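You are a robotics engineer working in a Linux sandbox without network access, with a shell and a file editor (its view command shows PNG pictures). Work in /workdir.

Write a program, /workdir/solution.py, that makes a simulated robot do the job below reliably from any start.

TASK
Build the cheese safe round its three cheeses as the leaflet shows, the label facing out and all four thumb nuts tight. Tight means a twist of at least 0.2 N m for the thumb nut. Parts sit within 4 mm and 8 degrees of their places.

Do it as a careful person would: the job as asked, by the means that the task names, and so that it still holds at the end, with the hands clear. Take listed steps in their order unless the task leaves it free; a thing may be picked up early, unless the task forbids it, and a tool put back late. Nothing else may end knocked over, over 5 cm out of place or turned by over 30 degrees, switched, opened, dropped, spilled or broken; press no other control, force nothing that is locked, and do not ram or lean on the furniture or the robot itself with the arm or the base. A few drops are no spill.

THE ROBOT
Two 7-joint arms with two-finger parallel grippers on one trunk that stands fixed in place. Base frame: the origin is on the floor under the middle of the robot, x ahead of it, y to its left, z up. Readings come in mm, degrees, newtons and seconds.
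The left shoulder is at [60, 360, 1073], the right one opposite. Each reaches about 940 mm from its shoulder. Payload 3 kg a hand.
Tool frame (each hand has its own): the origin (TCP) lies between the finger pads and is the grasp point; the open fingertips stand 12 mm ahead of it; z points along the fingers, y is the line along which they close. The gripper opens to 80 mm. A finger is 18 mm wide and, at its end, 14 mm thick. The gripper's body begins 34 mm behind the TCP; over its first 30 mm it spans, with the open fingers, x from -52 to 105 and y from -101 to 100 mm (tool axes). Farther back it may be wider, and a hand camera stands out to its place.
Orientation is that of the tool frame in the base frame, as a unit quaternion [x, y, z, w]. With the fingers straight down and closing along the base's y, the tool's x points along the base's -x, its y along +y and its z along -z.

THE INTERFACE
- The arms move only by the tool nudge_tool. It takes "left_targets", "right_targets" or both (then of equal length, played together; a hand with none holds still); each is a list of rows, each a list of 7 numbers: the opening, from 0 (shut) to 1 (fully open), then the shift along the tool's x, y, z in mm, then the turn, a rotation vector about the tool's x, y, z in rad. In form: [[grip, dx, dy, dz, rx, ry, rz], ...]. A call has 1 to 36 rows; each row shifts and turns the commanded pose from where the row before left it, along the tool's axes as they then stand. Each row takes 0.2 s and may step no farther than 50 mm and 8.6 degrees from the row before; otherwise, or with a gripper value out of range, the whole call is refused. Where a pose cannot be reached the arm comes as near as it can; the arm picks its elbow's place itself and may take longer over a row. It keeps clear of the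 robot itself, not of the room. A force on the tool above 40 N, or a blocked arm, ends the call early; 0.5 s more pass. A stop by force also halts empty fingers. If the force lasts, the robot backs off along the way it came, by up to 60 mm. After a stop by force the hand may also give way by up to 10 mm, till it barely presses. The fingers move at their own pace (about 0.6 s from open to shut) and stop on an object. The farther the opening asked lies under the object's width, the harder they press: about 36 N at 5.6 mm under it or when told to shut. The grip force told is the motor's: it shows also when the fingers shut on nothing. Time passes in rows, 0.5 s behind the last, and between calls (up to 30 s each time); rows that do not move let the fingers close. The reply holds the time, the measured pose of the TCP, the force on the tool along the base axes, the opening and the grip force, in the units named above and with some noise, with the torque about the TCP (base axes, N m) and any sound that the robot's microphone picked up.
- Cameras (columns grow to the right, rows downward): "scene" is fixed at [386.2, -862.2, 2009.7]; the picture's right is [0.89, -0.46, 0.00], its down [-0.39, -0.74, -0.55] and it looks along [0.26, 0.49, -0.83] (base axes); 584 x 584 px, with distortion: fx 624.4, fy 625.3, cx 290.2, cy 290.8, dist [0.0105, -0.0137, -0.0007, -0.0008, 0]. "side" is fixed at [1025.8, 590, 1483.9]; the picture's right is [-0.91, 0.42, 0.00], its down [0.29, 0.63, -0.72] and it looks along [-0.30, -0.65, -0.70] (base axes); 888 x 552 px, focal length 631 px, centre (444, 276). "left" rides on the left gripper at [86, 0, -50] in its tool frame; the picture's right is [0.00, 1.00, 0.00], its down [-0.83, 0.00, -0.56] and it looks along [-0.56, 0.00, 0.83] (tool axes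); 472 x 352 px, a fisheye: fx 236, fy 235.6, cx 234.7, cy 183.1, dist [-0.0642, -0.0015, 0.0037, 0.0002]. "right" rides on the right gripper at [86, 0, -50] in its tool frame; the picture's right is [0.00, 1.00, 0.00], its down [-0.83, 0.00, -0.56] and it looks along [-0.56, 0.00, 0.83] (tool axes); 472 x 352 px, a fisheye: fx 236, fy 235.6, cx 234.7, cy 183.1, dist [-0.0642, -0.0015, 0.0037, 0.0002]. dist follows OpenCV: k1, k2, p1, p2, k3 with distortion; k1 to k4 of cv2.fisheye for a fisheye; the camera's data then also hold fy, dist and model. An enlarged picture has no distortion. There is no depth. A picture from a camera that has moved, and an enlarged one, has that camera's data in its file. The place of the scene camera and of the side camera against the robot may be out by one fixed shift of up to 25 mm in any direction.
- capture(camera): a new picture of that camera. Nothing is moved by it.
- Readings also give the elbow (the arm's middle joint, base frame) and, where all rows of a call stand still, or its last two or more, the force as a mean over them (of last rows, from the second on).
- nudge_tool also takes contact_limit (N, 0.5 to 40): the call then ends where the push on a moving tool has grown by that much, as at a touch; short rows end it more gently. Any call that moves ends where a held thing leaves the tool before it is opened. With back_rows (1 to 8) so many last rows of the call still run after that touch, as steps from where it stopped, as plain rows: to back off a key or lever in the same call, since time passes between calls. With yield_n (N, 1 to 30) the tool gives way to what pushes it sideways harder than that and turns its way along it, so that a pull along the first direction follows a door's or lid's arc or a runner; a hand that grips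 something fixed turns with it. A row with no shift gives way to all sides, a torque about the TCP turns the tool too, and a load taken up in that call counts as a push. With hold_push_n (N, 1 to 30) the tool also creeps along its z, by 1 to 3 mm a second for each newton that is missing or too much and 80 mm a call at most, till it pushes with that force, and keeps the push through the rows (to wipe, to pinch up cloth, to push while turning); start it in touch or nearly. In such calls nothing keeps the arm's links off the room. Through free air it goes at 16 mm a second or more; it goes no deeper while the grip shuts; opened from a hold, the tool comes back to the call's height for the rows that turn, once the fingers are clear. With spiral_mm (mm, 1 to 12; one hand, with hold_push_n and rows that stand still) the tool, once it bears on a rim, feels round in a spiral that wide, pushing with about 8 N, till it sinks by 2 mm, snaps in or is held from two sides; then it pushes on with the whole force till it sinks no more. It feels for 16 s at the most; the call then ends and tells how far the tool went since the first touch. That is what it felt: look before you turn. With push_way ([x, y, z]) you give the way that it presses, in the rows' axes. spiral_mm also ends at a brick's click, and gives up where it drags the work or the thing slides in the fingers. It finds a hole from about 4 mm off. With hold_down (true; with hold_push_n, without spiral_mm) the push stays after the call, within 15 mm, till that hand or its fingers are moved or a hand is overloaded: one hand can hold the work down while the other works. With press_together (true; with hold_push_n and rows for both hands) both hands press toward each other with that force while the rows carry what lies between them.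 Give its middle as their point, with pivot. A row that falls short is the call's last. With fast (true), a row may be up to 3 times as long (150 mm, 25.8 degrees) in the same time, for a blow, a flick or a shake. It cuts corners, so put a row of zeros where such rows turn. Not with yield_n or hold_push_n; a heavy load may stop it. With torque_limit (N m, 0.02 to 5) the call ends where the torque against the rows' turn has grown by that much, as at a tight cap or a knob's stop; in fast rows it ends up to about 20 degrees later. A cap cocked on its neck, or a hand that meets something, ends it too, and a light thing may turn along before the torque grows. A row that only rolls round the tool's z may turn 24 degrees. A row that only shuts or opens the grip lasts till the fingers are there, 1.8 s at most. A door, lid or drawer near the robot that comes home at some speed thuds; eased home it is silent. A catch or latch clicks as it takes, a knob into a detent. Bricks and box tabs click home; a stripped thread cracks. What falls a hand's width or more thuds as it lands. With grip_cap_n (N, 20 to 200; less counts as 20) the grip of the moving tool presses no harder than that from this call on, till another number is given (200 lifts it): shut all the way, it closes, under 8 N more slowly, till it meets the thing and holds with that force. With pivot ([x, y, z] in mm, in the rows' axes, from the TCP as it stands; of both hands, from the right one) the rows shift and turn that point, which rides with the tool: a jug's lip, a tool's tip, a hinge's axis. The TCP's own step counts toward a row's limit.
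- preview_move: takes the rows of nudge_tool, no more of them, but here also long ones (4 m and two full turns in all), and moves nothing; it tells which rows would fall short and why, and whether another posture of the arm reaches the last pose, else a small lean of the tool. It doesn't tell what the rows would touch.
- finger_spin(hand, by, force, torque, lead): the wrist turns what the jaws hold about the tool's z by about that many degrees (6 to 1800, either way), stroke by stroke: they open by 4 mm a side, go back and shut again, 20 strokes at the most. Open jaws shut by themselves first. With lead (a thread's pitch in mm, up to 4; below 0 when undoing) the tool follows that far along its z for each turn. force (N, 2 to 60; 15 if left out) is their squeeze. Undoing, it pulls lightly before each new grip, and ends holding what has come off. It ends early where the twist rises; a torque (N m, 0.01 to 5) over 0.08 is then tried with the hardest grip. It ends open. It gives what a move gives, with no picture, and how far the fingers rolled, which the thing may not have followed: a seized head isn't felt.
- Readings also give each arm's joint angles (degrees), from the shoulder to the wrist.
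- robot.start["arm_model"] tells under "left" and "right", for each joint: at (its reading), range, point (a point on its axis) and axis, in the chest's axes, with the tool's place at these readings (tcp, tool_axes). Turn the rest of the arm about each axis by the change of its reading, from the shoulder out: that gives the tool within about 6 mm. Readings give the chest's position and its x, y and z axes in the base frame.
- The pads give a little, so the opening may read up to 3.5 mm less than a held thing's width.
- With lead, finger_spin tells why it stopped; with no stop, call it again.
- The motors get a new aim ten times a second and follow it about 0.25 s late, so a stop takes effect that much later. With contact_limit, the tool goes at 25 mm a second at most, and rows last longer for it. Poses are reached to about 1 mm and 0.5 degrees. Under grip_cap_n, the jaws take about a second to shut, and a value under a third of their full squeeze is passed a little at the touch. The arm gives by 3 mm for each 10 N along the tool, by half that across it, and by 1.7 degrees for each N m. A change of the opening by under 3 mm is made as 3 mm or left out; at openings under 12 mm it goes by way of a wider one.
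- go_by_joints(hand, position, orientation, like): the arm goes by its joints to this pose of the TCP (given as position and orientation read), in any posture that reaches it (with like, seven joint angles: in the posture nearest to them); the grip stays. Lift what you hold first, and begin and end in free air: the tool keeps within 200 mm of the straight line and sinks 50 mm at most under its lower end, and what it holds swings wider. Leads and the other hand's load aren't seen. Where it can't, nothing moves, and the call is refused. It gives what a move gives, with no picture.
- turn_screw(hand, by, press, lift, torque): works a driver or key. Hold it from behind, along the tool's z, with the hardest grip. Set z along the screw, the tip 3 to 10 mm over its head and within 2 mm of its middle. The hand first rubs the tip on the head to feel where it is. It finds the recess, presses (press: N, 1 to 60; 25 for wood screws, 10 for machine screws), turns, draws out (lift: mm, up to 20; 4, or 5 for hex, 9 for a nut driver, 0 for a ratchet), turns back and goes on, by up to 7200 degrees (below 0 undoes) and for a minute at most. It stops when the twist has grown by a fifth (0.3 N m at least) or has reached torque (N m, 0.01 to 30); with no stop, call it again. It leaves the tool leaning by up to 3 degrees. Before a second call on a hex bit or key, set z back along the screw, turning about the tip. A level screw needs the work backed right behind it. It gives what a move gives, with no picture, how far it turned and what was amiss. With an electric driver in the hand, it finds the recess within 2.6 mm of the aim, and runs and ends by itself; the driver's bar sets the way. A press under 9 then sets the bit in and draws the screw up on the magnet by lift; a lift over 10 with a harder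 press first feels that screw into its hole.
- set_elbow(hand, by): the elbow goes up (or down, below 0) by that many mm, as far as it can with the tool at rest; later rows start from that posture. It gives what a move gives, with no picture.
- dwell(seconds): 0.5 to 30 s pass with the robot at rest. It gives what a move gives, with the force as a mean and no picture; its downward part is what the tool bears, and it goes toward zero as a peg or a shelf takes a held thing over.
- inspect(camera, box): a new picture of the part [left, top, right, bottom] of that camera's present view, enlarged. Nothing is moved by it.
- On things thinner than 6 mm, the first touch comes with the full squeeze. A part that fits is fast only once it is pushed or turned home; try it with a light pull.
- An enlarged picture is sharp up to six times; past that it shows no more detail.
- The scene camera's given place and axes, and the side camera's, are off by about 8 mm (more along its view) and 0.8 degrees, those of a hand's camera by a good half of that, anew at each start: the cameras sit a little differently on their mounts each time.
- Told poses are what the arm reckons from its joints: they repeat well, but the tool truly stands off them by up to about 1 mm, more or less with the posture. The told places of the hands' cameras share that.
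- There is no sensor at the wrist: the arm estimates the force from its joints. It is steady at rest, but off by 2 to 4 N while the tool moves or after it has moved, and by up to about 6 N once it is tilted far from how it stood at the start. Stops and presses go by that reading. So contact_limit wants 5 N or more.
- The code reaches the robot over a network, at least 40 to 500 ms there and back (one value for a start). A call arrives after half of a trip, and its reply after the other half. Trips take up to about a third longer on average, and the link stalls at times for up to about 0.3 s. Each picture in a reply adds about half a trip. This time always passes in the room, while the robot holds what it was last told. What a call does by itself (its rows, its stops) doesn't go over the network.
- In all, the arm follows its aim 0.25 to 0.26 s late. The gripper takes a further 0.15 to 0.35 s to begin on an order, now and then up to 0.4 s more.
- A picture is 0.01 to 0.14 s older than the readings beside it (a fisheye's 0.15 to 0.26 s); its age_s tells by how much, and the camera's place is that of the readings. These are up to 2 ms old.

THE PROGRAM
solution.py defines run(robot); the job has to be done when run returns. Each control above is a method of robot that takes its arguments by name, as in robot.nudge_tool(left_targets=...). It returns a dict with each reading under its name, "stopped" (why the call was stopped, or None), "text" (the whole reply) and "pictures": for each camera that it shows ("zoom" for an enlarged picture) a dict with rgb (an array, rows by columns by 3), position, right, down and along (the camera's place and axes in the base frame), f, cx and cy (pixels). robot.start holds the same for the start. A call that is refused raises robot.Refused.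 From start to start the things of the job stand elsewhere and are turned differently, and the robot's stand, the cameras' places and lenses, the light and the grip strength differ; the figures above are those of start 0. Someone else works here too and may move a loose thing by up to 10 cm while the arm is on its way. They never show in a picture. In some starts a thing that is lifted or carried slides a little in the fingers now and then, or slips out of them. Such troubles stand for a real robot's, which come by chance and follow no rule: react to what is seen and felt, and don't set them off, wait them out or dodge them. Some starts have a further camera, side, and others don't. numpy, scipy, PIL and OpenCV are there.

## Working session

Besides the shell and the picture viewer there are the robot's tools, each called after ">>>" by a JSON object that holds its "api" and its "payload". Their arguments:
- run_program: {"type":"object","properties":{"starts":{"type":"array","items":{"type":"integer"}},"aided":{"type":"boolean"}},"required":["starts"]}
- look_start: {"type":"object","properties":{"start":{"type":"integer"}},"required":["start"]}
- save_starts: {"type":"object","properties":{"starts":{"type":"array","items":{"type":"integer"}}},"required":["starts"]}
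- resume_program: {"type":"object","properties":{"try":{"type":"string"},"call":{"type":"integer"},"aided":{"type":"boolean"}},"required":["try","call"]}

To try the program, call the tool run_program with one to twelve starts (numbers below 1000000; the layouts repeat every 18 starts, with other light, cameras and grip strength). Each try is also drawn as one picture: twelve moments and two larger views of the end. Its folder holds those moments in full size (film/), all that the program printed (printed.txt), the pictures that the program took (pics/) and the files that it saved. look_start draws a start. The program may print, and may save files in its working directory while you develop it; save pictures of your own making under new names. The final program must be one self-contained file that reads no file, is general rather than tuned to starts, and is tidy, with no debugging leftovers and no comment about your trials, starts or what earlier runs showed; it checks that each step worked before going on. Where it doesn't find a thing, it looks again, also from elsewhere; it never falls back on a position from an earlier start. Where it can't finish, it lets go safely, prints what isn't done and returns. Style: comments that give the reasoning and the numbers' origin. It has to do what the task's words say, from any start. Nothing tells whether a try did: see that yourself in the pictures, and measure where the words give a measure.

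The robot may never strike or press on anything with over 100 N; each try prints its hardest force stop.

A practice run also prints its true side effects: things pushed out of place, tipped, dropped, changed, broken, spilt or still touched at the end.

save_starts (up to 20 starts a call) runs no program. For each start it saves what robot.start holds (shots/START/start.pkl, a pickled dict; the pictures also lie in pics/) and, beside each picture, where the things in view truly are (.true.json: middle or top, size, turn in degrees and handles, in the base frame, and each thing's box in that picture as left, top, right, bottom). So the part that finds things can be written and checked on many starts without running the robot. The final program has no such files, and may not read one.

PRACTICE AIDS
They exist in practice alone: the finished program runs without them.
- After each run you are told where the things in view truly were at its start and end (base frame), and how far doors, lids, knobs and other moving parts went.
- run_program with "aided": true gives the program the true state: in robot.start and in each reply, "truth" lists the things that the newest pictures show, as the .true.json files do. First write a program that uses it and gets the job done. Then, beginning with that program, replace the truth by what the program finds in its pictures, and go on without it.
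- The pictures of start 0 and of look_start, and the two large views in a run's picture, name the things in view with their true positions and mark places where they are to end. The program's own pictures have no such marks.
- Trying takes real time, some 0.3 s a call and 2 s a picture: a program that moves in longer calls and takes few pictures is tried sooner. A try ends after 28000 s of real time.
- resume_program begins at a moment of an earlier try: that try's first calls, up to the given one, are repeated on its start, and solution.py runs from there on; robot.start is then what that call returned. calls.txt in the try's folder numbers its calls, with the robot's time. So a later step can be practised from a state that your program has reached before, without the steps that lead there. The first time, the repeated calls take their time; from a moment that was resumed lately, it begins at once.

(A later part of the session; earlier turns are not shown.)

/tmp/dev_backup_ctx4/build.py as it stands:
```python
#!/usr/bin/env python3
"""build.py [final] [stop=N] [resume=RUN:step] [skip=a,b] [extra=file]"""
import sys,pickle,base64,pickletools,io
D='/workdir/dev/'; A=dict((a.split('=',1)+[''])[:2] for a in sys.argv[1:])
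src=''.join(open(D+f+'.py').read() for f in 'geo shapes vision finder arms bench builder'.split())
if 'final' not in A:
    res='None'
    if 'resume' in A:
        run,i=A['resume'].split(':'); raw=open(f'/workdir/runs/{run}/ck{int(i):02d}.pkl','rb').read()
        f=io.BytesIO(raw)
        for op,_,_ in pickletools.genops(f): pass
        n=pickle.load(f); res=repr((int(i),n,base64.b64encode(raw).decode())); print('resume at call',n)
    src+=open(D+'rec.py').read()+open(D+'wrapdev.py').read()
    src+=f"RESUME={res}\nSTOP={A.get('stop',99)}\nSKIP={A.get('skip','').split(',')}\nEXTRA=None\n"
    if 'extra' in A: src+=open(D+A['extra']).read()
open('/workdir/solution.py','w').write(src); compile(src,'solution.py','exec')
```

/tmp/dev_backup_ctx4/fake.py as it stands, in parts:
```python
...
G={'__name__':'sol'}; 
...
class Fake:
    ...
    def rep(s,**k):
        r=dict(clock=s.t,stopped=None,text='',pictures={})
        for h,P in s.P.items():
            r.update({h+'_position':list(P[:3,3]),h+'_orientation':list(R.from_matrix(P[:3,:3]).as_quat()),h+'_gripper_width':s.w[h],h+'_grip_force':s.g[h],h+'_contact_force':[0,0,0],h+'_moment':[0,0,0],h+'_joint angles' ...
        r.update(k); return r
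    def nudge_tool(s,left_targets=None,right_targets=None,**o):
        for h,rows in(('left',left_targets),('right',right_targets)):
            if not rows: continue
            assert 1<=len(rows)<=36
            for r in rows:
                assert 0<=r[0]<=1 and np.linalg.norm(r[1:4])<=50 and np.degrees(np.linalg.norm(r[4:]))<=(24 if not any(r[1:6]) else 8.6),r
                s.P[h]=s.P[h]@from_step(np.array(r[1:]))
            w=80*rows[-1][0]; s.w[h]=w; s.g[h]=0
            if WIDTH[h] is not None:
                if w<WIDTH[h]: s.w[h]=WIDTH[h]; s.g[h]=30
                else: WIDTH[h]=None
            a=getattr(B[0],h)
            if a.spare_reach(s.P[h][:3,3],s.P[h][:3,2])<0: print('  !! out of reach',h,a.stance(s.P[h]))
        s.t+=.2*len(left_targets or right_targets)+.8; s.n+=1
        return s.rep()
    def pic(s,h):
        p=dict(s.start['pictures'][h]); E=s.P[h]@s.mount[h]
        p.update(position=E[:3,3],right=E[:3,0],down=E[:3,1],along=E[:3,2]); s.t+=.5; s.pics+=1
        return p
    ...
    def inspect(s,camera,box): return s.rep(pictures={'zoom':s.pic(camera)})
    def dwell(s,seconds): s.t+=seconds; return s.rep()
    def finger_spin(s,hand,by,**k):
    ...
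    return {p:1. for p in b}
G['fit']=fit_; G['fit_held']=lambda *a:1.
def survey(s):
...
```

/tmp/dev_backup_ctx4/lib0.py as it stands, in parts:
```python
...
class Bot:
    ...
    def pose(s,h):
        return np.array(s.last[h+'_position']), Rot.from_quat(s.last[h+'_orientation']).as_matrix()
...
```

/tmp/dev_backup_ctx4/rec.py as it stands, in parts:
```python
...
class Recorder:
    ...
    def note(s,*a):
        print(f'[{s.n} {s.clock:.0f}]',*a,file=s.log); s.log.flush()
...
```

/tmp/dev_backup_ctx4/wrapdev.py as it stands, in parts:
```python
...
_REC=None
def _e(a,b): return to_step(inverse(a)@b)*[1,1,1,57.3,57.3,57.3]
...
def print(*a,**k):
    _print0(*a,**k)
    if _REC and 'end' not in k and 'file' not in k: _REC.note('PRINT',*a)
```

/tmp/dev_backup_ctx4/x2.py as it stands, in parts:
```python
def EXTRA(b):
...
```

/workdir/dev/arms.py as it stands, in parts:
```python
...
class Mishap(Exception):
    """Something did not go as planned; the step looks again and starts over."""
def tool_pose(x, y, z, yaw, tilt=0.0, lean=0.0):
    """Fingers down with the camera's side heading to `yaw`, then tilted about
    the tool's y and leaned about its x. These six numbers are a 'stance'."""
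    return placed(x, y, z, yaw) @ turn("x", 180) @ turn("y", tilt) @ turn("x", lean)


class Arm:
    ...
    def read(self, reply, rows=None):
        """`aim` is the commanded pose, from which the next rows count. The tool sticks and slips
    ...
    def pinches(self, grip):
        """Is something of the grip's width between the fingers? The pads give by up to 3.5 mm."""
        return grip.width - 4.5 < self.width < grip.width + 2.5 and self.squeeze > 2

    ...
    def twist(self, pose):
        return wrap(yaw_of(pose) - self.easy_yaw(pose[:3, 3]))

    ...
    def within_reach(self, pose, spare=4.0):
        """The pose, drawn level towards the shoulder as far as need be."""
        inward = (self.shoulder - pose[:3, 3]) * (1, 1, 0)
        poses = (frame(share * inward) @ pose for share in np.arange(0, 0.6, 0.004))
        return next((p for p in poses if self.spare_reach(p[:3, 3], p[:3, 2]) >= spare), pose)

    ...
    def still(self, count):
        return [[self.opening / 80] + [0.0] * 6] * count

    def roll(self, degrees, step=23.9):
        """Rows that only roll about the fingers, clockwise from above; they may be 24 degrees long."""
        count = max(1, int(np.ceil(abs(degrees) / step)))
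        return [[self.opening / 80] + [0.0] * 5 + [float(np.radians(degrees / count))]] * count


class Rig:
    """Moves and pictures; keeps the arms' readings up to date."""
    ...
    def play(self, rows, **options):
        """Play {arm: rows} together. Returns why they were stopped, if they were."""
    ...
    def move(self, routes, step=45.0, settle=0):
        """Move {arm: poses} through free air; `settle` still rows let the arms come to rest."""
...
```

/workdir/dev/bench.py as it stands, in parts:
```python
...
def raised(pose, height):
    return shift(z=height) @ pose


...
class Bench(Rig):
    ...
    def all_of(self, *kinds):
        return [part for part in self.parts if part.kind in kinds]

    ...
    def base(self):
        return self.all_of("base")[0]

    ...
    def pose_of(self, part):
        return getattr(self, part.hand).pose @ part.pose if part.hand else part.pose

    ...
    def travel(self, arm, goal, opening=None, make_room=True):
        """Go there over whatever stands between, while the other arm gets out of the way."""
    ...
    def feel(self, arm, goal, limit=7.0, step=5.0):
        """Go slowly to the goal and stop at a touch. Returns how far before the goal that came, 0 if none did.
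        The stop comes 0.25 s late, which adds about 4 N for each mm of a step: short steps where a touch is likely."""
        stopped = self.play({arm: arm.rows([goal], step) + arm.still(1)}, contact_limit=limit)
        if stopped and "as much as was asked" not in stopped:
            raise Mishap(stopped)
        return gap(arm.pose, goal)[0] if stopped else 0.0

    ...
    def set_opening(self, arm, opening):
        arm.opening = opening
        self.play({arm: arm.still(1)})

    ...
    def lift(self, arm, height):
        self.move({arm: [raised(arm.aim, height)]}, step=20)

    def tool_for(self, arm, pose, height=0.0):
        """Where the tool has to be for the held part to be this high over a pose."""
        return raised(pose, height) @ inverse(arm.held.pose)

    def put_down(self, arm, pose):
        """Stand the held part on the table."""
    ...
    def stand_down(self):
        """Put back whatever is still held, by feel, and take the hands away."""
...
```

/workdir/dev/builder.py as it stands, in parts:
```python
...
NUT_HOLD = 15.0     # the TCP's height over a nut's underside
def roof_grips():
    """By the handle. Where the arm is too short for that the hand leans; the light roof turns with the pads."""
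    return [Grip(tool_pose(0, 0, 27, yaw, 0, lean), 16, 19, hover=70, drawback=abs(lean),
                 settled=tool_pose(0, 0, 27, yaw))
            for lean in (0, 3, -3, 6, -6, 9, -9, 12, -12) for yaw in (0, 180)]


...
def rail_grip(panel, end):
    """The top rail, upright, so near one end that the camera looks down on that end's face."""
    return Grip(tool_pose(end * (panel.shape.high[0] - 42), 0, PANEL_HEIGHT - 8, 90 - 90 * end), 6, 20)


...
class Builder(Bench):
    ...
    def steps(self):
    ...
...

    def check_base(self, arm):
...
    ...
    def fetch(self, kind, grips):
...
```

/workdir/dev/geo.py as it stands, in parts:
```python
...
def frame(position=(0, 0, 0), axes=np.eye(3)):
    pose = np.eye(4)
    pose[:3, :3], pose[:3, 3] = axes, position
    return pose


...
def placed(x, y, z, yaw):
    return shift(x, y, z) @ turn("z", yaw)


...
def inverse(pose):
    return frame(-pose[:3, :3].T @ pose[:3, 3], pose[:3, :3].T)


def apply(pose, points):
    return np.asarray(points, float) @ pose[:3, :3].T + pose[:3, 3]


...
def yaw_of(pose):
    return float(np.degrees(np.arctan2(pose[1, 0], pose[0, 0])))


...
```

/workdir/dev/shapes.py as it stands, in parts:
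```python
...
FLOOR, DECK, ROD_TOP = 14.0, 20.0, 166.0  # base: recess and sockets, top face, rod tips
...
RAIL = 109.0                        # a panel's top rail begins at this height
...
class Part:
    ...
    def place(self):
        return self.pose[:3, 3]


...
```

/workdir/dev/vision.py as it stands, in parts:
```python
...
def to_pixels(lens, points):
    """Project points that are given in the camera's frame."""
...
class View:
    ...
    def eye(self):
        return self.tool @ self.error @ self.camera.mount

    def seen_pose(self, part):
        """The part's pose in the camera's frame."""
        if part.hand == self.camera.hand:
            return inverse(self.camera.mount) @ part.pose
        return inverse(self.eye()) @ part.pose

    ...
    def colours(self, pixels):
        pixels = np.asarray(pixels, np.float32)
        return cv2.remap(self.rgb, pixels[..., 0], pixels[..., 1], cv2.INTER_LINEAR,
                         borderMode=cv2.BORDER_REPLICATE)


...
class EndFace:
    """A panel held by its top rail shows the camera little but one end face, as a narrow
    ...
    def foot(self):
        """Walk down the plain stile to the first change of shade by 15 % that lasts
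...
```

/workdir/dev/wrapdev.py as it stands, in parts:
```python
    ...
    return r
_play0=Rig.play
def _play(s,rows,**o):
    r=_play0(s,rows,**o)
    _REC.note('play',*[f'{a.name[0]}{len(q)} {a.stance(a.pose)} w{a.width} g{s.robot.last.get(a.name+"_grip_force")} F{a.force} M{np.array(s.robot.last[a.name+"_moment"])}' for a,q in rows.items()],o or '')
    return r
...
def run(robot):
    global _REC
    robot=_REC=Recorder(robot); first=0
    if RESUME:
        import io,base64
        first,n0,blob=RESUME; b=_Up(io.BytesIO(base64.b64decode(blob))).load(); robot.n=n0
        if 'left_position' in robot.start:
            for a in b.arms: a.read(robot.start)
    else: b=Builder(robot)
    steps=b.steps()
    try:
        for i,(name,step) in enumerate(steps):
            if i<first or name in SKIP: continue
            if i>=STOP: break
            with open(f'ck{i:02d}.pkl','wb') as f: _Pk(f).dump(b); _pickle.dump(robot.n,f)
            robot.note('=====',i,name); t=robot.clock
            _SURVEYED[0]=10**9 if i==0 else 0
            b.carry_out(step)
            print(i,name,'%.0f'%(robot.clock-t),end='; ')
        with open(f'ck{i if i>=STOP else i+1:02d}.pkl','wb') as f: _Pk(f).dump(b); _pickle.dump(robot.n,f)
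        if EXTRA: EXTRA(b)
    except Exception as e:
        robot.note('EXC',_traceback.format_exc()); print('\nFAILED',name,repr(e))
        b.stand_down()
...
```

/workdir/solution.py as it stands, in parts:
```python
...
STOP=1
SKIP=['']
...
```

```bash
# Each panel with the rods that it stands between. The front is the base's -y side.
WALLS = [("long panel", ((-95, 70), (95, 70))), ("short panel", ((95, -70), (95, 70))),
         ("short panel", ((-95, -70), (-95, 70))), ("labelled panel", ((-95, -70), (95, -70)))]
HAND_OVER = (610, -20, TABLE + 50)      # where the left hand holds a panel out for the right one
POST_YAWS = {(-95, -70): 0, (95, -70): 90, (95, 70): 180, (-95, 70): 270}     # both grooves face along the walls

# All fits have about 1 mm of play. Where a part lands on a rim, these steps to the side are tried in turn.
SIDESTEPS = [(0, 0), (0, 0), (0.7, 0.7), (-0.7, -0.7), (0.7, -0.7), (-0.7, 0.7), (1.3, 0), (-1.3, 0), (0, 1.3), (0, -1.3)]
GROOVE_STEPS = [0, 0, 1.2, -1.2, 0.5, -0.5, 2.3, -2.3]

# A panel goes in one corner at a time. Each stage names the corner that it tests (0 near, 1 far) and its
# poses: the near corner's distance from its groove's floor, its depth, and how much higher the far corner is.
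# Backing the near end against its groove's floor gives the far corner all of the play.
ENTRY = [(0, [(2.5, 4, 10)]), (1, [(-0.2, 4, 7), (-0.3, 7, 1.5)]), (1, [(0.3, 15, 0.5)])]

PITCH = 1.0         # of the rods' M6 thread
STROKE = 280.0      # what the wrist can turn through, with 15 degrees to spare at each end
TIGHT = 0.4         # twice the twist that is asked for, as the arm's reading of it is only good to 0.1 N m


class Builder(Bench):
    def __init__(self, robot):
        super().__init__(robot)
        self.surveys = 0
        self.label_side = -1    # the sign of y on the labelled panel's outer face

    def steps(self):
        steps = [("look round", self.survey), ("clear the roof out of the way", self.park_roof),
                 ("bring the base within reach", self.fetch_base), ("rack", self.fit_rack),
                 ("slide the base to the work place", self.slide_to_work)]
        steps += [(kind, partial(self.set_cheese, kind)) for kind in CHEESES]
        steps += [(f"post {i + 1}", partial(self.set_post, rod)) for i, rod in enumerate(RODS)]
        steps += [(kind, partial(self.set_panel, kind, rods)) for kind, rods in WALLS]
        steps += [("roof", self.set_roof)]
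        steps += [(f"nut {i + 1}", partial(self.set_nut, rod)) for i, rod in enumerate(RODS)]
        return steps

    def carry_out(self, step):
        """A step takes up from wherever its part is, so after a mishap it can simply be begun again."""
        for attempt in range(6):
            try:
                if attempt:
                    self.recover()
                for arm in self.arms:
                    self.ease_posture(arm)
                return step()
            except Mishap as mishap:
                print(f"Starting the step again: {mishap}.")
        raise Failure("it went wrong six times")

    def follow(self, leader):
        """The base and what is built on it go together: where one of them is tells where all are."""
        if leader.seat is not None:
            pose = leader.pose @ inverse(leader.seat)
            self.base.pose = placed(*pose[:3, 3], yaw_of(pose))
        for part in self.built():
            part.pose = self.base.pose @ part.seat

    # -- what is where

    def survey(self):
        """Each new attempt looks from other places."""
        self.parts, views, sightings = [], [], []
        jog = np.array([-8, 30, 0, 14]) * (-1) ** self.surveys * ((self.surveys + 1) // 2)
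        self.surveys += 1
        for arm in self.arms:
            arm.camera.mount = nominal_mount()
        for stances in LOOK_ROUND:
            views += self.look_from(np.array(stances) + jog)
            if not self.parts:
                for view in views:
                    learn_table_tone(view)
                for kind in ("base", "roof"):
                    poses = candidates(views[1:], SHAPES[kind], *TABLE_AREA, 1)
                    if not poses:
                        raise Mishap(f"the {kind} is not to be seen")
                    self.parts.append(Part(kind, nearest_turn(poses[0], -90, 180)))
            for view in views[-2:]:
                for part in self.parts:
                    seen = apply(view.seen_pose(part), part.shape.points)
                    if view.shows(seen).mean() > 0.7 and np.linalg.norm(seen, axis=1).mean() < 520:
                        arm = getattr(self, view.camera.hand)
                        sightings.append(sighting(self.enlarged(arm, apply(part.pose, part.shape.points), 15), part))
        cameras = [trace.view.camera for trace in calibrate(filter(None, sightings))]
        if min(cameras.count(arm.camera) for arm in self.arms) < 2:
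            raise Mishap("too little was seen to tell how the cameras sit")
        for kind, count, foot in [("rack", 1, 0), ("slate", 1, 0), *[(cheese, 1, SLATE_TOP) for cheese in CHEESES],
                                  ("post", 4, 0), ("nut", 4, 0), ("labelled panel", 1, STAND_FLOOR),
                                  ("long panel", 1, STAND_FLOOR)]:
            if len(self.find(kind, views, count, attitude=shift(z=foot))) < count:
                raise Mishap(f"a {kind} is not to be seen")
        # The short panels, half hidden, stand in the stand's two inner slots; each is looked at again before use.
        first, last = self.all_of(*PANELS)
        last.pose = nearest_turn(last.pose, yaw_of(first.pose), 180)
        self.parts += [Part("short panel", between(first.pose, last.pose, share)) for share in (1 / 3, 2 / 3)]
        for cheese in self.all_of(*CHEESES):
            cheese.pose = nearest_turn(placed(*cheese.place, yaw_of(self.all_of("slate")[0].pose)), -90, 180)
        self.parts += [Part("stand", panel.pose @ shift(z=-STAND_FLOOR)) for panel in self.all_of(*PANELS)]

    # -- step 1: the base, where the right arm reaches all four rods

    def park_roof(self):
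        """The base has to pass where the roof lies. The roof waits at the table's
        right end, crosswise, with its middle 60 mm inside the edge."""
        arm = self.right
        roof = self.fetch("roof", roof_grips())
        self.lift(arm, 15)
        cloud = self.cloud()
        spots = [placed(x, TABLE_AREA[0][1] + 60, TABLE, yaw) for x in range(680, 780, 30) for yaw in (0, 180)]
        self.put_down(arm, max(spots, key=lambda spot: clearance(self.tool_for(arm, spot), 16, cloud, roof)
                               - abs(arm.twist(self.tool_for(arm, spot))) / 5))

    def slide_base(self, grip, goal_cost):
        """With the fingers shut on the base or its rack."""
        arm, base = self.right, self.base
        route = slide_route(base.pose, self.cloud([base, *self.built()]), grip, arm, goal_cost)
        hold = inverse(base.pose) @ arm.aim
        try:
            self.move({arm: [pose @ hold for pose in route[::-2][::-1]]}, step=30, settle=1)
        finally:
            base.pose = arm.pose @ inverse(hold)
            base.pose = placed(*base.place[:2], TABLE, yaw_of(base.pose))
            self.follow(base)

    def rack_seat_grips(self, spare):
        """The rack's grips that the arm can also keep at the base."""
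        return [grip for grip in rack_grips()
                if self.right.reaches(self.base.pose @ shift(z=FLOOR) @ grip.pose, spare)]

    def fetch_base(self):
        arm, base = self.right, self.base

        def goal_cost(carried, yaws):
            spare = np.max([arm.spare_reach(carried(grip.pose[:3, 3])) for grip in rack_grips()], 0)
            return np.where(spare > 35, 0, np.inf)

        for _ in range(3):
            if self.rack_seat_grips(20):
                return
            grip = self.take(arm, base, rim_grips())
            if not grip:
                raise Failure("the base is out of reach")
            self.leave(arm)
            self.slide_base(grip, goal_cost)
            self.let_go(arm)
            self.check_base(arm)
        raise Failure("the base doesn't come along")

    # -- setting parts in

    def loose(self, kind):
        return [part for part in self.all_of(kind) if part.seat is None]

    def on_base(self, part):
        return (np.abs(apply(inverse(self.base.pose), self.pose_of(part)[:3, 3])[:2]) < self.base.shape.high[:2]).all()

    def check_base(self, arm):
        """See where the base is now; under the roof it is hidden, and the roof tells instead."""
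        self.base.pose = placed(*self.base.place[:2], TABLE, yaw_of(self.base.pose))
        self.follow(self.base)
        board = next((part for part in self.built() if part.kind == "roof"), self.base)
        lost = self.look(arm, [board]) and self.look(arm, [board], reach=18)
        if lost:
            self.search(board)
        self.follow(board)
        if lost:
            raise Mishap("the base wasn't where it had been")

    def fetch(self, kind, grips):
        """Get a part of this kind into the right hand, and clear of what bore it.
        The left hand passes on, over the table, what lies too far."""
        for _ in range(5):
            if self.left.held:
                self.put_down(self.left, self.free_spot(self.left))
            arm = self.right
            if not arm.held:
                parts = [self.in_work] if self.in_work in self.loose(kind) else self.loose(kind)
                choices = [(arm, part) for arm in (self.right, self.left) for part in parts
                           if self.best_grip(arm, part, grips)]
                if not choices:
                    raise Failure(f"no {kind} can be taken where it stands")
                arm, part = choices[0]
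                if not self.take(arm, part, grips):
                    continue
            if self.on_base(arm.held):
                self.withdraw(arm)
            self.lift(arm, 15)
            if arm is self.right:
                return arm.held
        raise Mishap(f"no {kind} came to hand")

    def bring_over(self, seat, height, see_hold=True, see_base=True):
        """Hold the part `height` mm over its seat, by pictures of how it sits in the fingers and of the base."""
        arm = self.right
        for _ in range(3):
            before = self.tool_for(arm, self.base.pose @ seat, height)
            self.travel(arm, before)
            if see_hold:
                self.check_hold(arm)
            if see_base:
                self.check_base(arm)
            distance, angle = gap(before, self.tool_for(arm, self.base.pose @ seat, height))
            if distance < 3 and angle < 2:
                return

    def lower(self, goal):
        """Slide the held part down its guides. A stop may be no more than a rub, so it gets three tries."""
        arm = self.right
        for _ in range(3):
            if self.feel(arm, goal) < 2.5:
                return
            self.lift(arm, 3)
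        raise Mishap(f"the {arm.held.kind} sticks on its way down")

    def ease_in(self, target, above, below, may_swing):
        """Lower the held part from `above` to `below` mm over the target. Where it lands on a rim
        instead, the hand feels that or the part swings in the fingers: try again a little to the side.
        Returns the target as it was met."""
        arm = self.right
        for sidestep in SIDESTEPS:
            aim = target @ shift(*sidestep)
            self.move({arm: [self.tool_for(arm, aim, above)]}, settle=1)
            touched, hold = self.feel(arm, self.tool_for(arm, aim, below), 6.0, 1.5) > 4, arm.held.pose
            swung = may_swing and not touched and self.check_hold(arm, SWUNG) > 1.5
            arm.held.pose = hold
            if not touched and not swung:
                return aim
            self.lift(arm, above - below + 8 if may_swing else 3)
            if may_swing:
                self.check_hold(arm)
        raise Mishap(f"the {arm.held.kind} doesn't go in")

    def see_seated(self, part, seat, viewpoint):
        """See that the part has stayed in its seat; from a second side, if in doubt.
        Along the line of sight a picture is good to about 1.5 mm."""
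        arm = self.right
        for pose in (viewpoint, raised(viewpoint, 110) @ turn("z", 50 * np.sign(arm.twist(viewpoint)))):
            if gap(arm.aim, pose)[0] > 1:
                self.travel(arm, arm.within_reach(pose))
            part.pose = self.base.pose @ seat
            missing = self.look(arm, [part], freedoms={part: SEATED if len(part.shape.boxes) else STANDING_ROUND})
            distance, angle = gap(part.pose, self.base.pose @ seat)
            if not missing and distance < 3.5 and angle < 5:
                return
            self.check_base(arm)
        raise Mishap(f"the {part.kind} doesn't sit right")

    def release(self, seat):
        arm, part = self.right, self.right.held
        self.let_go(arm)
        self.see_seated(part, seat, arm.aim)
        part.seat = seat

    # -- step 2: the rack

    def fit_rack(self):
        arm, rack, seat = self.right, self.all_of("rack")[0], shift(z=FLOOR)
        if arm.held and not arm.reaches(self.tool_for(arm, self.base.pose @ seat)):
            self.put_down(arm, rack.home)       # the base has been moved
        if not arm.held:
            self.fetch_base()
            rack.pose = nearest_turn(rack.pose, yaw_of(self.base.pose), 180)
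        self.fetch("rack", self.rack_seat_grips(15))
        self.bring_over(seat, ROD_TOP)
        self.move({arm: [self.tool_for(arm, self.base.pose @ seat, 19)]}, step=25, settle=1)
        self.check_hold(arm)
        self.check_base(arm)
        self.ease_in(self.base.pose @ seat, 9, -1, may_swing=True)
        self.release(seat)

    def slide_to_work(self):
        arm, rack = self.right, self.all_of("rack")[0]

        def spare_reach(carried):
            return np.min([arm.spare_reach(carried((*rod, ROD_TOP + POST_HEIGHT))) for rod in RODS], 0)

        def goal_cost(carried, yaws):
            spare = spare_reach(carried)
            return np.where(spare > 25, 4 * np.abs(wrap(yaws + 90)) + 3 * np.maximum(80 - spare, 0), np.inf)

        grip = self.take(arm, rack, rack_grips())
        if not grip:
            raise Failure("the rack's bar is out of reach")
        self.leave(arm)
        self.follow(rack)
        self.slide_base(Grip(rack.seat @ grip.pose, grip.width, grip.depth), goal_cost)
        self.let_go(arm)
        self.lift(arm, 100)
        self.check_base(arm)
        if spare_reach(partial(apply, self.base.pose)) < 15:
            raise Mishap("the base hasn't come along")

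    # -- step 3: the cheeses

    def set_cheese(self, kind):
        """Each keeps the turn that it had on the slate, as far as the rods leave the hand room for that."""
        arm = self.right
        self.fetch(kind, cheese_grips(kind))
        cloud = self.cloud()

        def cost(seat):
            tool = self.tool_for(arm, self.base.pose @ seat)
            cramped = clearance(tool, arm.grip.opening, cloud) < 1.5 or not arm.reaches(tool)
            return abs(yaw_of(seat)) + 1000 * cramped

        seat = min((placed(CHEESES[kind], 0, FLOOR + SLAT_TOP, yaw) for yaw in range(-180, 180, 15)), key=cost)
        self.bring_over(seat, 20)
        self.move({arm: [self.tool_for(arm, self.base.pose @ seat, 5)]})
        self.feel(arm, self.tool_for(arm, self.base.pose @ seat, -0.5), 5.0, 1.5)
        self.release(seat)

    # -- step 4: the posts

    def set_post(self, rod):
        arm, seat, mouth = self.right, placed(*rod, FLOOR, POST_YAWS[rod]), ROD_TOP - FLOOR
        self.fetch("post", [grip for grip in post_grips() if abs(arm.twist(self.base.pose @ seat @ grip.pose)) < 135])
        self.travel(arm, self.against_table(arm, self.tool_for(arm, self.base.pose @ seat, mouth + 28)))
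        self.check_hold(arm)
        self.bring_over(seat, mouth + 14, see_hold=False)
        target = self.ease_in(self.base.pose @ seat, mouth + 3, mouth - 6, may_swing=False)
        self.lower(self.tool_for(arm, target, 12))
        self.ease_in(self.base.pose @ seat, 9, -1.5, may_swing=False)       # the socket's rim is 6 high
        self.release(seat)

    # -- steps 5 and 6: the panels

    def hand_over(self, panel):
        """The left hand holds the panel out, far end to the right, just over the table;
        the right one looks at its face and at its end, and takes it by the top rail."""
        left, right = self.left, self.right
        end = -np.sign(left.grip.pose[0, 3])
        grip = rail_grip(panel, end)
        self.travel(left, self.tool_for(left, placed(*HAND_OVER, -90 * end)))
        self.leave(left)
        try:
            above = panel.pose @ grip.pose @ shift(z=-grip.hover)
            views = []
            for pose in (above @ shift(65, 25, -30) @ turn("z", 65), above):
                self.travel(right, pose, grip.opening, make_room=False)
                views.append(self.enlarged(right, apply(panel.pose, panel.shape.skin), 10))
            if fit(views, {panel: HELD_OUT}, self.in_room(), 16, (3, 2, 1.2, 0.8, 0.6))[panel] < 0.4:
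                raise Mishap(f"the {panel.kind} can't be made out in the left hand")
            if panel.kind == "labelled panel":
                self.label_side = label_side(views[0], panel)
            self.reach_round(right, panel.pose @ grip.pose, grip)
            self.close_on(right, panel, grip)
        except Mishap:
            panel.pose, panel.hand, left.held = inverse(left.pose) @ panel.pose, left.name, panel
            raise
        self.let_go(left)

    def fetch_panel(self, kind):
        """From the stand by way of the left hand; or out of its grooves again, if it didn't sit right."""
        left, right = self.left, self.right
        panel = self.in_work if self.in_work in self.loose(kind) else min(
            self.loose(kind), key=lambda part: np.linalg.norm(part.place - left.shoulder))
        if not panel.hand:
            arm, grips = (right, [rail_grip(panel, -1), rail_grip(panel, 1)]) if self.on_base(panel) else (
                left, corner_grips(panel))
            if not self.take(arm, panel, grips):
                raise Failure(f"the {kind} can't be taken where it stands")
            self.feel(arm, raised(arm.aim, 32 if arm is left else 160), limit=10.0)
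        if left.held:
            self.hand_over(panel)
        return panel

    def check_panel_hold(self):
        """Across the pads by its edges, between them by its end face. Returns that face as it looks now."""
        arm, panel = self.right, self.right.held
        view, before = self.view_of_held(arm), panel.pose
        fit([view], {panel: ACROSS_PADS}, reach=4)
        panel.pose = EndFace(view, panel).measured_pose()
        if panel.pose is None or fit([view], {panel: ACROSS_PADS}, reach=0)[panel] < 0.45:
            panel.pose = before
            raise Mishap(f"the {panel.kind} doesn't sit in the fingers as it did")
        return EndFace(view, panel)

    def wall(self, rods, seen=False):
        """A frame at the floor of the first rod's groove, level with the posts' tops, with x towards
        the other groove; on request from pictures, as each post has 1 mm of play on its rod."""
        arm = self.right
        tops = [Part("post top", self.base.pose @ placed(*rod, EAVES, POST_YAWS[rod])) for rod in rods]
        for top in tops if seen else ():
            expected, view = top.pose, self.enlarged(arm, apply(top.pose, top.shape.skin), 8)
            if not view or fit([view], {top: IN_SOCKET}, [arm.held], 4)[top] < 0.6 or gap(expected, top.pose)[0] > 5:
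                raise Mishap("a post's top can't be made out")
        near, far = (top.place + GROOVE * max(top.pose[:3, :2].T, key=lambda axis: axis @ (other.place - top.place))
                     for top, other in (tops, tops[::-1]))
        return placed(*near[:2], self.base.place[2] + EAVES, np.degrees(np.arctan2(*(far - near)[1::-1])))

    def tool_at_wall(self, wall, along, depth, rise=0.0, near=0.0, far=0.0):
        """Where the tool has to be for the held panel's lower corner on the camera's side to be `along` from
        its groove's floor and `depth` deep, the far corner `rise` higher, and the two `near` and `far` aside."""
        panel = self.right.held
        half, end = panel.shape.high[0], np.sign(panel.pose[0, 0])
        lie = turn("z", np.degrees((far - near) / (2 * half))) @ turn("y", -np.degrees(rise / (2 * half)))
        return wall @ shift(along, near, -depth) @ lie @ inverse(panel.pose @ placed(end * half, 0, 0, 90 + 90 * end))

    def enter_grooves(self, rods, aside):
        """Returns the wall's frame and the sidesteps with which both corners went in."""
        arm, misses = self.right, [0, 0]
        while max(misses) < len(GROOVE_STEPS):
            # Right over its slot the panel would hide one of the posts, and the other would hide its foot.
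            self.travel(arm, self.tool_at_wall(self.wall(rods), 1, -36, 0, aside, aside))
            face = self.check_panel_hold()
            self.check_base(arm)
            wall, sidesteps = self.wall(rods, seen=True), [GROOVE_STEPS[count] for count in misses]
            along, _, rise = ENTRY[0][1][0]
            self.move({arm: [self.tool_at_wall(wall, along, depth, rise, *sidesteps) for depth in (-36, -4)]}, settle=1)
            for corner, poses in ENTRY:
                # A corner that lands on a post swings the panel by 2 degrees or more; a rub, by a third of that.
                if any(self.feel(arm, self.tool_at_wall(wall, *pose, *sidesteps), 6.0, 1.5) > 1.5 for pose in poses) \\
                        or EndFace(self.view_of_held(arm), arm.held).moved_since(face) > 0.5:
                    misses[corner] += 1
                    break
            else:
                return wall, sidesteps
            self.feel(arm, raised(arm.aim, 50), limit=12.0)
        raise Mishap(f"the {arm.held.kind} doesn't find its grooves")

    def set_panel(self, kind, rods):
        arm, panel = self.right, self.fetch_panel(kind)
        middle = apply(self.base.pose, (*np.mean(rods, 0), DECK))
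        outward = (middle - self.base.place) * (1, 1, 0)

        def drawback(rods):
            tool = self.tool_at_wall(self.wall(rods), 0, 0)
            label_inside = kind == "labelled panel" and self.label_side * (tool @ panel.pose)[:3, 1] @ outward < 0
            return abs(arm.twist(tool)) + 1000 * label_inside

        rods = min((rods, rods[::-1]), key=drawback)
        # Beside the front wall the hand would come too near the shoulder, so that one waits over the inside.
        aside = np.sign(self.wall(rods)[:3, 1] @ outward) * (-45 if kind == "labelled panel" else 45)
        wall, sidesteps = self.enter_grooves(rods, aside)
        self.lower(self.tool_at_wall(wall, 0.8, EAVES - DECK - 4, 0, *sidesteps))
        if self.feel(arm, self.tool_at_wall(wall, 0.8, EAVES - DECK + 1, 0, *sidesteps), 6.0, 1.5) > 3.5:
            raise Mishap(f"the {kind} doesn't reach the base")
        yaw = yaw_of(inverse(self.base.pose) @ self.pose_of(panel))
        seat = placed(*np.mean(rods, 0), DECK, 90 * round(yaw / 90))
        self.let_go(arm)
        heading = np.degrees(np.arctan2(outward[1], outward[0]))
        faces = [tool_pose(*middle[:2], TABLE + ROD_TOP + 40, heading + turned) for turned in (0, 30, -30, 50, -50)]
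        self.see_seated(panel, seat, next(pose for pose in faces if abs(arm.twist(pose)) < 125))
        if kind == "labelled panel":
            self.label_side = label_side(self.enlarged(arm, apply(panel.pose, panel.shape.skin)), panel)
            if self.label_side * panel.pose[:3, 1] @ outward < 0:
                raise Mishap("the label faces inward")
        panel.seat = seat

    # -- step 7: the roof

    def set_roof(self):
        arm, seat, mouth = self.right, shift(z=EAVES), ROD_TOP - EAVES
        if arm.held:
            self.put_down(arm, arm.held.home)
        if not self.on_base(self.all_of("roof")[0]):
            # The held roof hides everything, so the rods are looked at first, from where the hand will be.
            self.travel(arm, self.base.pose @ tool_pose(0, 0, ROD_TOP + 90, 0), 80)
            self.check_base(arm)
        self.fetch("roof", roof_grips())
        seat = min((seat, seat @ turn("z", 180)),
                   key=lambda seat: abs(arm.twist(self.tool_for(arm, self.base.pose @ seat))))
        self.bring_over(seat, mouth + 14, see_base=False)
        target = self.ease_in(self.base.pose @ seat, mouth + 4, mouth - 8, may_swing=True)
        self.lower(self.tool_for(arm, target, 4))
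        if self.feel(arm, self.tool_for(arm, target, -1.5), 6.0, 1.5) > 4:
            raise Mishap("the roof doesn't reach the posts")
        self.release(seat)

    # -- step 8: the nuts

    def is_on_rod(self, nut, rod):
        if nut not in self.loose("nut"):
            return False
        x, y, z = apply(inverse(self.base.pose), self.pose_of(nut)[:3, 3])
        return np.hypot(x - rod[0], y - rod[1]) < 8 and EAVES < z < ROD_TOP - 3

    def find_rod(self, rod):
        """Its tip, from two sides at right angles; the wrist ends wound back for the first stroke."""
        arm, tip = self.right, Part("rod end", self.base.pose @ shift(*rod, ROD_TOP))
        views = []
        for twist in (STROKE / 2 - 90, STROKE / 2):
            self.travel(arm, self.tool_for(arm, placed(*tip.place, arm.easy_yaw(tip.place) + twist), 22))
            views.append(self.enlarged(arm, apply(tip.pose, tip.shape.skin), 10))
        if fit(views, {tip: STANDING_ROUND}, reach=5)[tip] < 0.5:
            raise Mishap("the rod's tip can't be made out")
        return placed(*tip.place, arm.easy_yaw(tip.place) + STROKE / 2)

    def start_nut(self, rod):
        """A nut slides 6 mm onto its rod before the thread takes. Set on the tip up to 2 mm off, it
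        centres itself when it is turned under a light push."""
        arm = self.right
        for _ in range(3):
            nut = self.fetch("nut", nut_grips())
            place, gripped = apply(self.base.pose, (*rod, ROD_TOP)), nut.pose
            self.bring_over(placed(*rod, ROD_TOP, arm.easy_yaw(place) + STROKE / 2 - 90 - yaw_of(self.base.pose)), 22)
            if abs(nut.place[2] - NUT_HOLD) < 2:
                break
            self.put_down(arm, self.free_spot(arm))     # it has slid, and may hang askew
        else:
            raise Mishap("the nut keeps sliding in the fingers")
        tip = self.find_rod(rod)
        self.move({arm: [self.tool_for(arm, tip, 3)]}, settle=1)
        for way in (1, -1, 1):
            self.feel(arm, self.tool_for(arm, placed(*self.pose_of(nut)[:2, 3], tip[2, 3], yaw_of(arm.aim)), -7), 6.0, 1.2)
            if self.pose_of(nut)[2, 3] < tip[2, 3] - 3.5:
                return nut
            self.play({arm: arm.rows([raised(arm.aim, -1.5)], 1.0) + arm.roll(way * STROKE)})
        raise Mishap("the nut doesn't go onto its rod")

    def stroke(self, nut, shut, torque, step):
        """Wind the wrist back with open fingers, shut them, and turn the nut, following it down its thread.
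        Returns whether the twist has risen to `torque`."""
        arm = self.right
        if arm.twist(arm.aim) < 0:
            arm.opening = 33.0
            upright = tool_pose(*arm.aim[:2, 3], nut.place[2] + NUT_HOLD, yaw_of(arm.aim))
            rows = arm.still(1) + arm.rows([upright], 5.0) + arm.roll(arm.twist(arm.aim) - STROKE / 2)
            self.play({arm: rows})
        self.set_opening(arm, shut)
        if not arm.pinches(arm.grip):
            raise Mishap("the nut isn't between the fingers")
        before, seated = arm.twist(arm.aim), self.base.place[2] + EAVES + ROOF
        lead = min(PITCH * (before + STROKE / 2) / 360, nut.place[2] - seated)
        rows = arm.rows([raised(arm.aim, -lead)], 1.0) + arm.roll(before + STROKE / 2, step)
        stopped = self.play({arm: rows}, torque_limit=torque)
        if stopped and "torque" not in stopped:
            raise Mishap(stopped)
        sunk = PITCH * (before - arm.twist(arm.pose)) / 360
        nut.pose = shift(*arm.pose[:2, 3], max(nut.place[2] - sunk, seated))
        return bool(stopped)

    def set_nut(self, rod):
        arm, nut = self.right, self.in_work
        if self.is_on_rod(nut, rod) and not arm.held:
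            self.take(arm, nut, nut_grips())
        if not (arm.held and self.is_on_rod(nut, rod)):
            nut = self.start_nut(rod)
        self.leave(arm)
        # Six turns bring it onto the roof. A quick stroke stops late, so it is made with
        # the lightest grip, which slips before it can harm the thread; the last are slow.
        for _ in range(11):
            if self.stroke(nut, 22.0, 0.25, 23.9):
                break
        if not any(self.stroke(nut, 0.0, TIGHT, 4.0) for _ in range(3)):
            raise Mishap("the nut doesn't come tight")
        self.let_go(arm)
        self.check_base(arm)
        seat = shift(*rod, EAVES + ROOF)
        self.see_seated(nut, seat, arm.aim)
        nut.seat = seat


def run(robot):
    builder = Builder(robot)
    steps = builder.steps()
    for number, (name, step) in enumerate(steps):
        try:
            builder.carry_out(step)
        except Exception as error:      # whatever it was, nothing may stay in the hands
            print(f"Giving up at '{name}': {error}. Not done: {', '.join(name for name, _ in steps[number:])}.")
            break
    else:
        print("The cheese safe is built.")
    builder.stand_down()
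''')
sub('dev/shapes.py',[("EAVES = FLOOR + POST_HEIGHT         # the roof lies on the posts\n","EAVES = FLOOR + POST_HEIGHT         # the roof lies on the posts\nROOF = 10.0                         # its thickness\n"),
('rectangle(118, 93, 10)','rectangle(118, 93, ROOF)'),('circle(4.0, 10, rod)','circle(4.0, ROOF, rod)'),('block(118, 93, 0, 10), block(45, 8, 10, 34)], edges, top=10.0','block(118, 93, 0, ROOF), block(45, 8, ROOF, 34)], edges, top=ROOF')])
E
grep -n "torque\|Torque" -r runs/013_start*/log.txt | grep stopped | head -3; python3 - <<'E'
exec(open('/workdir/dev/load.py').read())
import glob
for d in sorted(glob.glob('/workdir/runs/013_*')):
    for n,kw,r in load_record(d):
        if isinstance(r,dict) and 'torque_limit' in kw and r['stopped']: print(d,r['stopped'])
E
```

```text
(no output)
```

```bash
cd /workdir; cat > dev/ed.py <<'E'
def sub(path, pairs):
    path='/workdir/dev/'+path; s=open(path).read()
    for a,b in pairs:
        assert s.count(a)==1,(path,a,s.count(a))
        s=s.replace(a,b)
    open(path,'w').write(s)
def cut(path,a,b,new):
    path='/workdir/dev/'+path; s=open(path).read(); i=s.index(a); j=s.index(b,i) if b else len(s)
    open(path,'w').write(s[:i]+new+s[j:])
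E
python3 - <<'E'
exec(open('/workdir/dev/ed.py').read())
sub('builder.py',[
('''        if arm.twist(arm.aim) < 0:
            arm.opening = 33.0
            upright = tool_pose(*arm.aim[:2, 3], nut.place[2] + NUT_HOLD, yaw_of(arm.aim))
            rows = arm.still(1) + arm.rows([upright], 5.0) + arm.roll(arm.twist(arm.aim) - STROKE / 2)
            self.play({arm: rows})
        self.set_opening(arm, shut)
        if not arm.pinches(arm.grip):
''','''        rows = []
        if arm.twist(arm.aim) < 0:
            arm.opening = 33.0
            upright = tool_pose(*arm.aim[:2, 3], nut.place[2] + NUT_HOLD, yaw_of(arm.aim))
            rows = arm.still(1) + arm.rows([upright], 5.0) + arm.roll(arm.twist(arm.aim) - STROKE / 2)
        arm.opening = shut
        if self.play({arm: rows + arm.still(1)}) or not arm.pinches(arm.grip):
'''),
('''        if stopped and "torque" not in stopped:''','''        if stopped and ("limit at" in stopped or "reach" in stopped):'''),
('''            place, gripped = apply(self.base.pose, (*rod, ROD_TOP)), nut.pose
''','''            place = apply(self.base.pose, (*rod, ROD_TOP))
'''),
('''            self.feel(arm, self.tool_for(arm, placed(*self.pose_of(nut)[:2, 3], tip[2, 3], yaw_of(arm.aim)), -7), 6.0, 1.2)
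''','''            self.feel(arm, raised(arm.aim, tip[2, 3] - 7 - (arm.aim @ nut.pose)[2, 3]), 6.0, 1.2)
'''),
('''                return
            self.check_base(arm)
        raise Mishap(f"the {part.kind} doesn't sit right")''','''                return
            if part.kind != "roof":     # which hides the base
                self.check_base(arm)
        raise Mishap(f"the {part.kind} doesn't sit right")'''),
('''        if arm.held:
            self.put_down(arm, arm.held.home)
        if not self.on_base(self.all_of("roof")[0]):
            # The held roof hides everything, so the rods are looked at first, from where the hand will be.
            self.travel(arm, self.base.pose @ tool_pose(0, 0, ROD_TOP + 90, 0), 80)
            self.check_base(arm)
''','''        if arm.held or self.on_base(self.all_of("roof")[0]):
            self.put_down(arm, self.fetch("roof", roof_grips()).home)
        # The held roof hides everything, so the rods are looked at first, from where the hand will be.
        self.travel(arm, self.base.pose @ tool_pose(0, 0, ROD_TOP + 90, 0), 80)
        self.check_base(arm)
'''),
('[arm.held], 4)[top]','[self.base, arm.held], 4)[top]'),
('np.array([-8, 30, 0, 14])','np.array([-8, 30, 0, 10])'),
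('-0.5), 5.0, 1.5)','-0.5), 6.0, 1.5)'),
])
sub('bench.py',[('self.move({arm: [raised(arm.aim, height)]}, step=20)','self.move({arm: [arm.within_reach(raised(arm.aim, height))]}, step=20)')])
sub('wrapdev.py',[
('''_play0=Rig.play
''','''_mp0,_ms0,_ls0=EndFace.measured_pose,EndFace.moved_since,label_side
_ei0=EndFace.__init__
def _ei(s,view,panel): _ei0(s,view,panel); s.dev=view,panel
def _mp(s):
    r=_mp0(s); view,panel=s.dev
    _REC.note('  endface foot',s.foot(),None if r is None else _e(np.eye(4),r@inverse(s.pose)),'at',None if r is None else _e(np.eye(4),r@inverse(panel.pose@inverse(s.pose)@inverse(rail_grip(panel,np.sign(r[0,0])).pose))))
    return r
def _ms(s,e):
    r=_ms0(s,e); _REC.note('  moved %.2f'%r); return r
EndFace.__init__,EndFace.measured_pose,EndFace.moved_since=_ei,_mp,_ms
def label_side(view,panel):
    r=_ls0(view,panel); pose=view.seen_pose(panel); side=np.sign(inverse(pose)[1,3])
    red=lambda xs: view.colours(to_pixels(view.lens,apply(pose,[(x,3*side,RAIL+z) for x in xs for z in(4,7,10)]))[None])[0,:,0].mean()
    _REC.note('  label',r,'seen side',side,'ratio %.2f'%(red(range(-24,25,3))/red((-46,-42,-38,38,42,46)))); return r
_play0=Rig.play
'''),
("o or '')","o or '',s.robot.last.get('heard') or '')"),
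('''    steps=b.steps()
''','''    steps=b.steps(); import re
    S=int((re.findall(r'start(\\d+)$',_os.getcwd())or[-1])[0]); skip=SKIP if not ONLY or S in ONLY else []
'''),
("name in SKIP","name in skip"),
("        if EXTRA: EXTRA(b)\n","        if EXTRA: EXTRA(b,S)\n        if STOP>50: b.stand_down(); print('DONE %.0f'%robot.clock)\n"),
])
sub('build.py',[('\\nEXTRA=None\\n"',"\\nONLY=[{A.get('only','')}]\\nEXTRA=None\\n\"")])
sub('fake.py',[
("        s.t+=.2*len(left_targets or right_targets)+.8; s.n+=1\n        return s.rep()","        s.t+=.2*len(left_targets or right_targets)+.8; s.n+=1\n        if 'torque_limit' in o:\n            s.k=getattr(s,'k',0)+1\n            if s.k%9 in(8,0): return s.rep(stopped='torque')\n        return s.rep()"),
("G['fit']=fit_;","EndFace.measured_pose=lambda s:s.pose; EndFace.moved_since=lambda s,e:0; G['label_side']=lambda v,p:-1\nG['fit']=fit_;"),
("    def dwell(","    def go_by_joints(s,hand,position,orientation,like): s.P[hand]=frame(position,R.from_quat(orientation).as_matrix()); return s.rep()\n    def dwell("),
])
E
dev/build.py && (for s in 0 1 2 3 4 5; do (dev/fake.py $s > /tmp/fake$s.out 2>&1 &) ; done; sleep 75; tail -n 8 /tmp/fake[0-5].out | cut -c1-600)
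```

```text
==> /tmp/fake0.out <==
0 look round 0; 1 clear the roof out of the way 19; 2 bring the base within reach 0; 3 rack 22; 4 slide the base to the work place 16; 5 goat cheese 20; 6 ashed cheese 23; 7 washed cheese 24; 8 post 1 32; 9 post 2 54; 10 post 3 49; 11 post 4 48; 12 long panel 58; 13 short panel 60; 14 short panel 57; 15 labelled panel 57; 16 roof 29; 17 nut 1 93; 18 nut 2 93; 19 nut 3 93; 20 nut 4 93; DONE 947

sim 946.6999999999979 moves 379 pics 127 cpu 20.476301908493042


==> /tmp/fake1.out <==
0 look round 0; 1 clear the roof out of the way 20; 2 bring the base within reach 0; 3 rack 23; 4 slide the base to the work place 16; 5 goat cheese 20; 6 ashed cheese 23; 7 washed cheese 22; 8 post 1 36; 9 post 2 52; 10 post 3 51; 11 post 4 50; 12 long panel 59; 13 short panel 59; 14 short panel 57; 15 labelled panel 56; 16 roof 28; 17 nut 1 93; 18 nut 2 93; 19 nut 3 92; 20 nut 4 93; DONE 950

sim 950.2999999999977 moves 379 pics 127 cpu 20.595361709594727


==> /tmp/fake2.out <==
0 look round 0; 1 clear the roof out of the way 21; 2 bring the base within reach 0; 3 rack 22; 4 slide the base to the work place 15; 5 goat cheese 20; 6 ashed cheese 23; 7 washed cheese 24; 8 post 1 34; 9 post 2 49; 10 post 3 51; 11 post 4 52; 12 long panel 59; 13 short panel 59; 14 short panel 57; 15 labelled panel 56; 16 roof 28; 17 nut 1 93; 18 nut 2 94; 19 nut 3 93; 20 nut 4 93; DONE 951

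sim 951.4999999999978 moves 379 pics 127 cpu 20.611205577850342


==> /tmp/fake3.out <==
0 look round 0; 1 clear the roof out of the way 19; 2 bring the base within reach 14; 3 rack 25; 4 slide the base to the work place 14; 5 goat cheese 21; 6 ashed cheese 22; 7 washed cheese 20; 8 post 1 34; 9 post 2 37; 10 post 3 48; 11 post 4 50;   !! out of reach right [ 854. -400. 1035.  270.   -0.    0.]
12 long panel 60; 13 short panel 60; 14 short panel 57; 15 labelled panel 57; 16 roof 28; 17 nut 1 94; 18 nut 2 93; 19 nut 3 93; 20 nut 4 93; DONE 946

sim 945.5999999999976 moves 376 pics 126 cpu 21.04356026649475


==> /tmp/fake4.out <==
0 look round 0; 1 clear the roof out of the way 21; 2 bring the base within reach 0; 3 rack 22; 4 slide the base to the work place 16; 5 goat cheese 20; 6 ashed cheese 22; 7 washed cheese 24; 8 post 1 34; 9 post 2 34; 10 post 3 34; 11 post 4 50; 12 long panel 57; 13 short panel 60; 14 short panel 58; 15 labelled panel 58; 16 roof 28; 17 nut 1 93; 18 nut 2 94; 19 nut 3 93; 20 nut 4 93; DONE 918

sim 918.0999999999977 moves 359 pics 121 cpu 20.15857481956482


==> /tmp/fake5.out <==
0 look round 0; 1 clear the roof out of the way 20; 2 bring the base within reach 0; 3 rack 22; 4 slide the base to the work place 15; 5 goat cheese 20; 6 ashed cheese 23; 7 washed cheese 25; 8 post 1 33; 9 post 2 48; 10 post 3 51; 11 post 4 48; 12 long panel 60; 13 short panel 60; 14 short panel 57; 15 labelled panel 58; 16 roof 28; 17 nut 1 93; 18 nut 2 93; 19 nut 3 93; 20 nut 4 111; DONE 967

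sim 966.5999999999979 moves 389 pics 130 cpu 20.87121319770813
```

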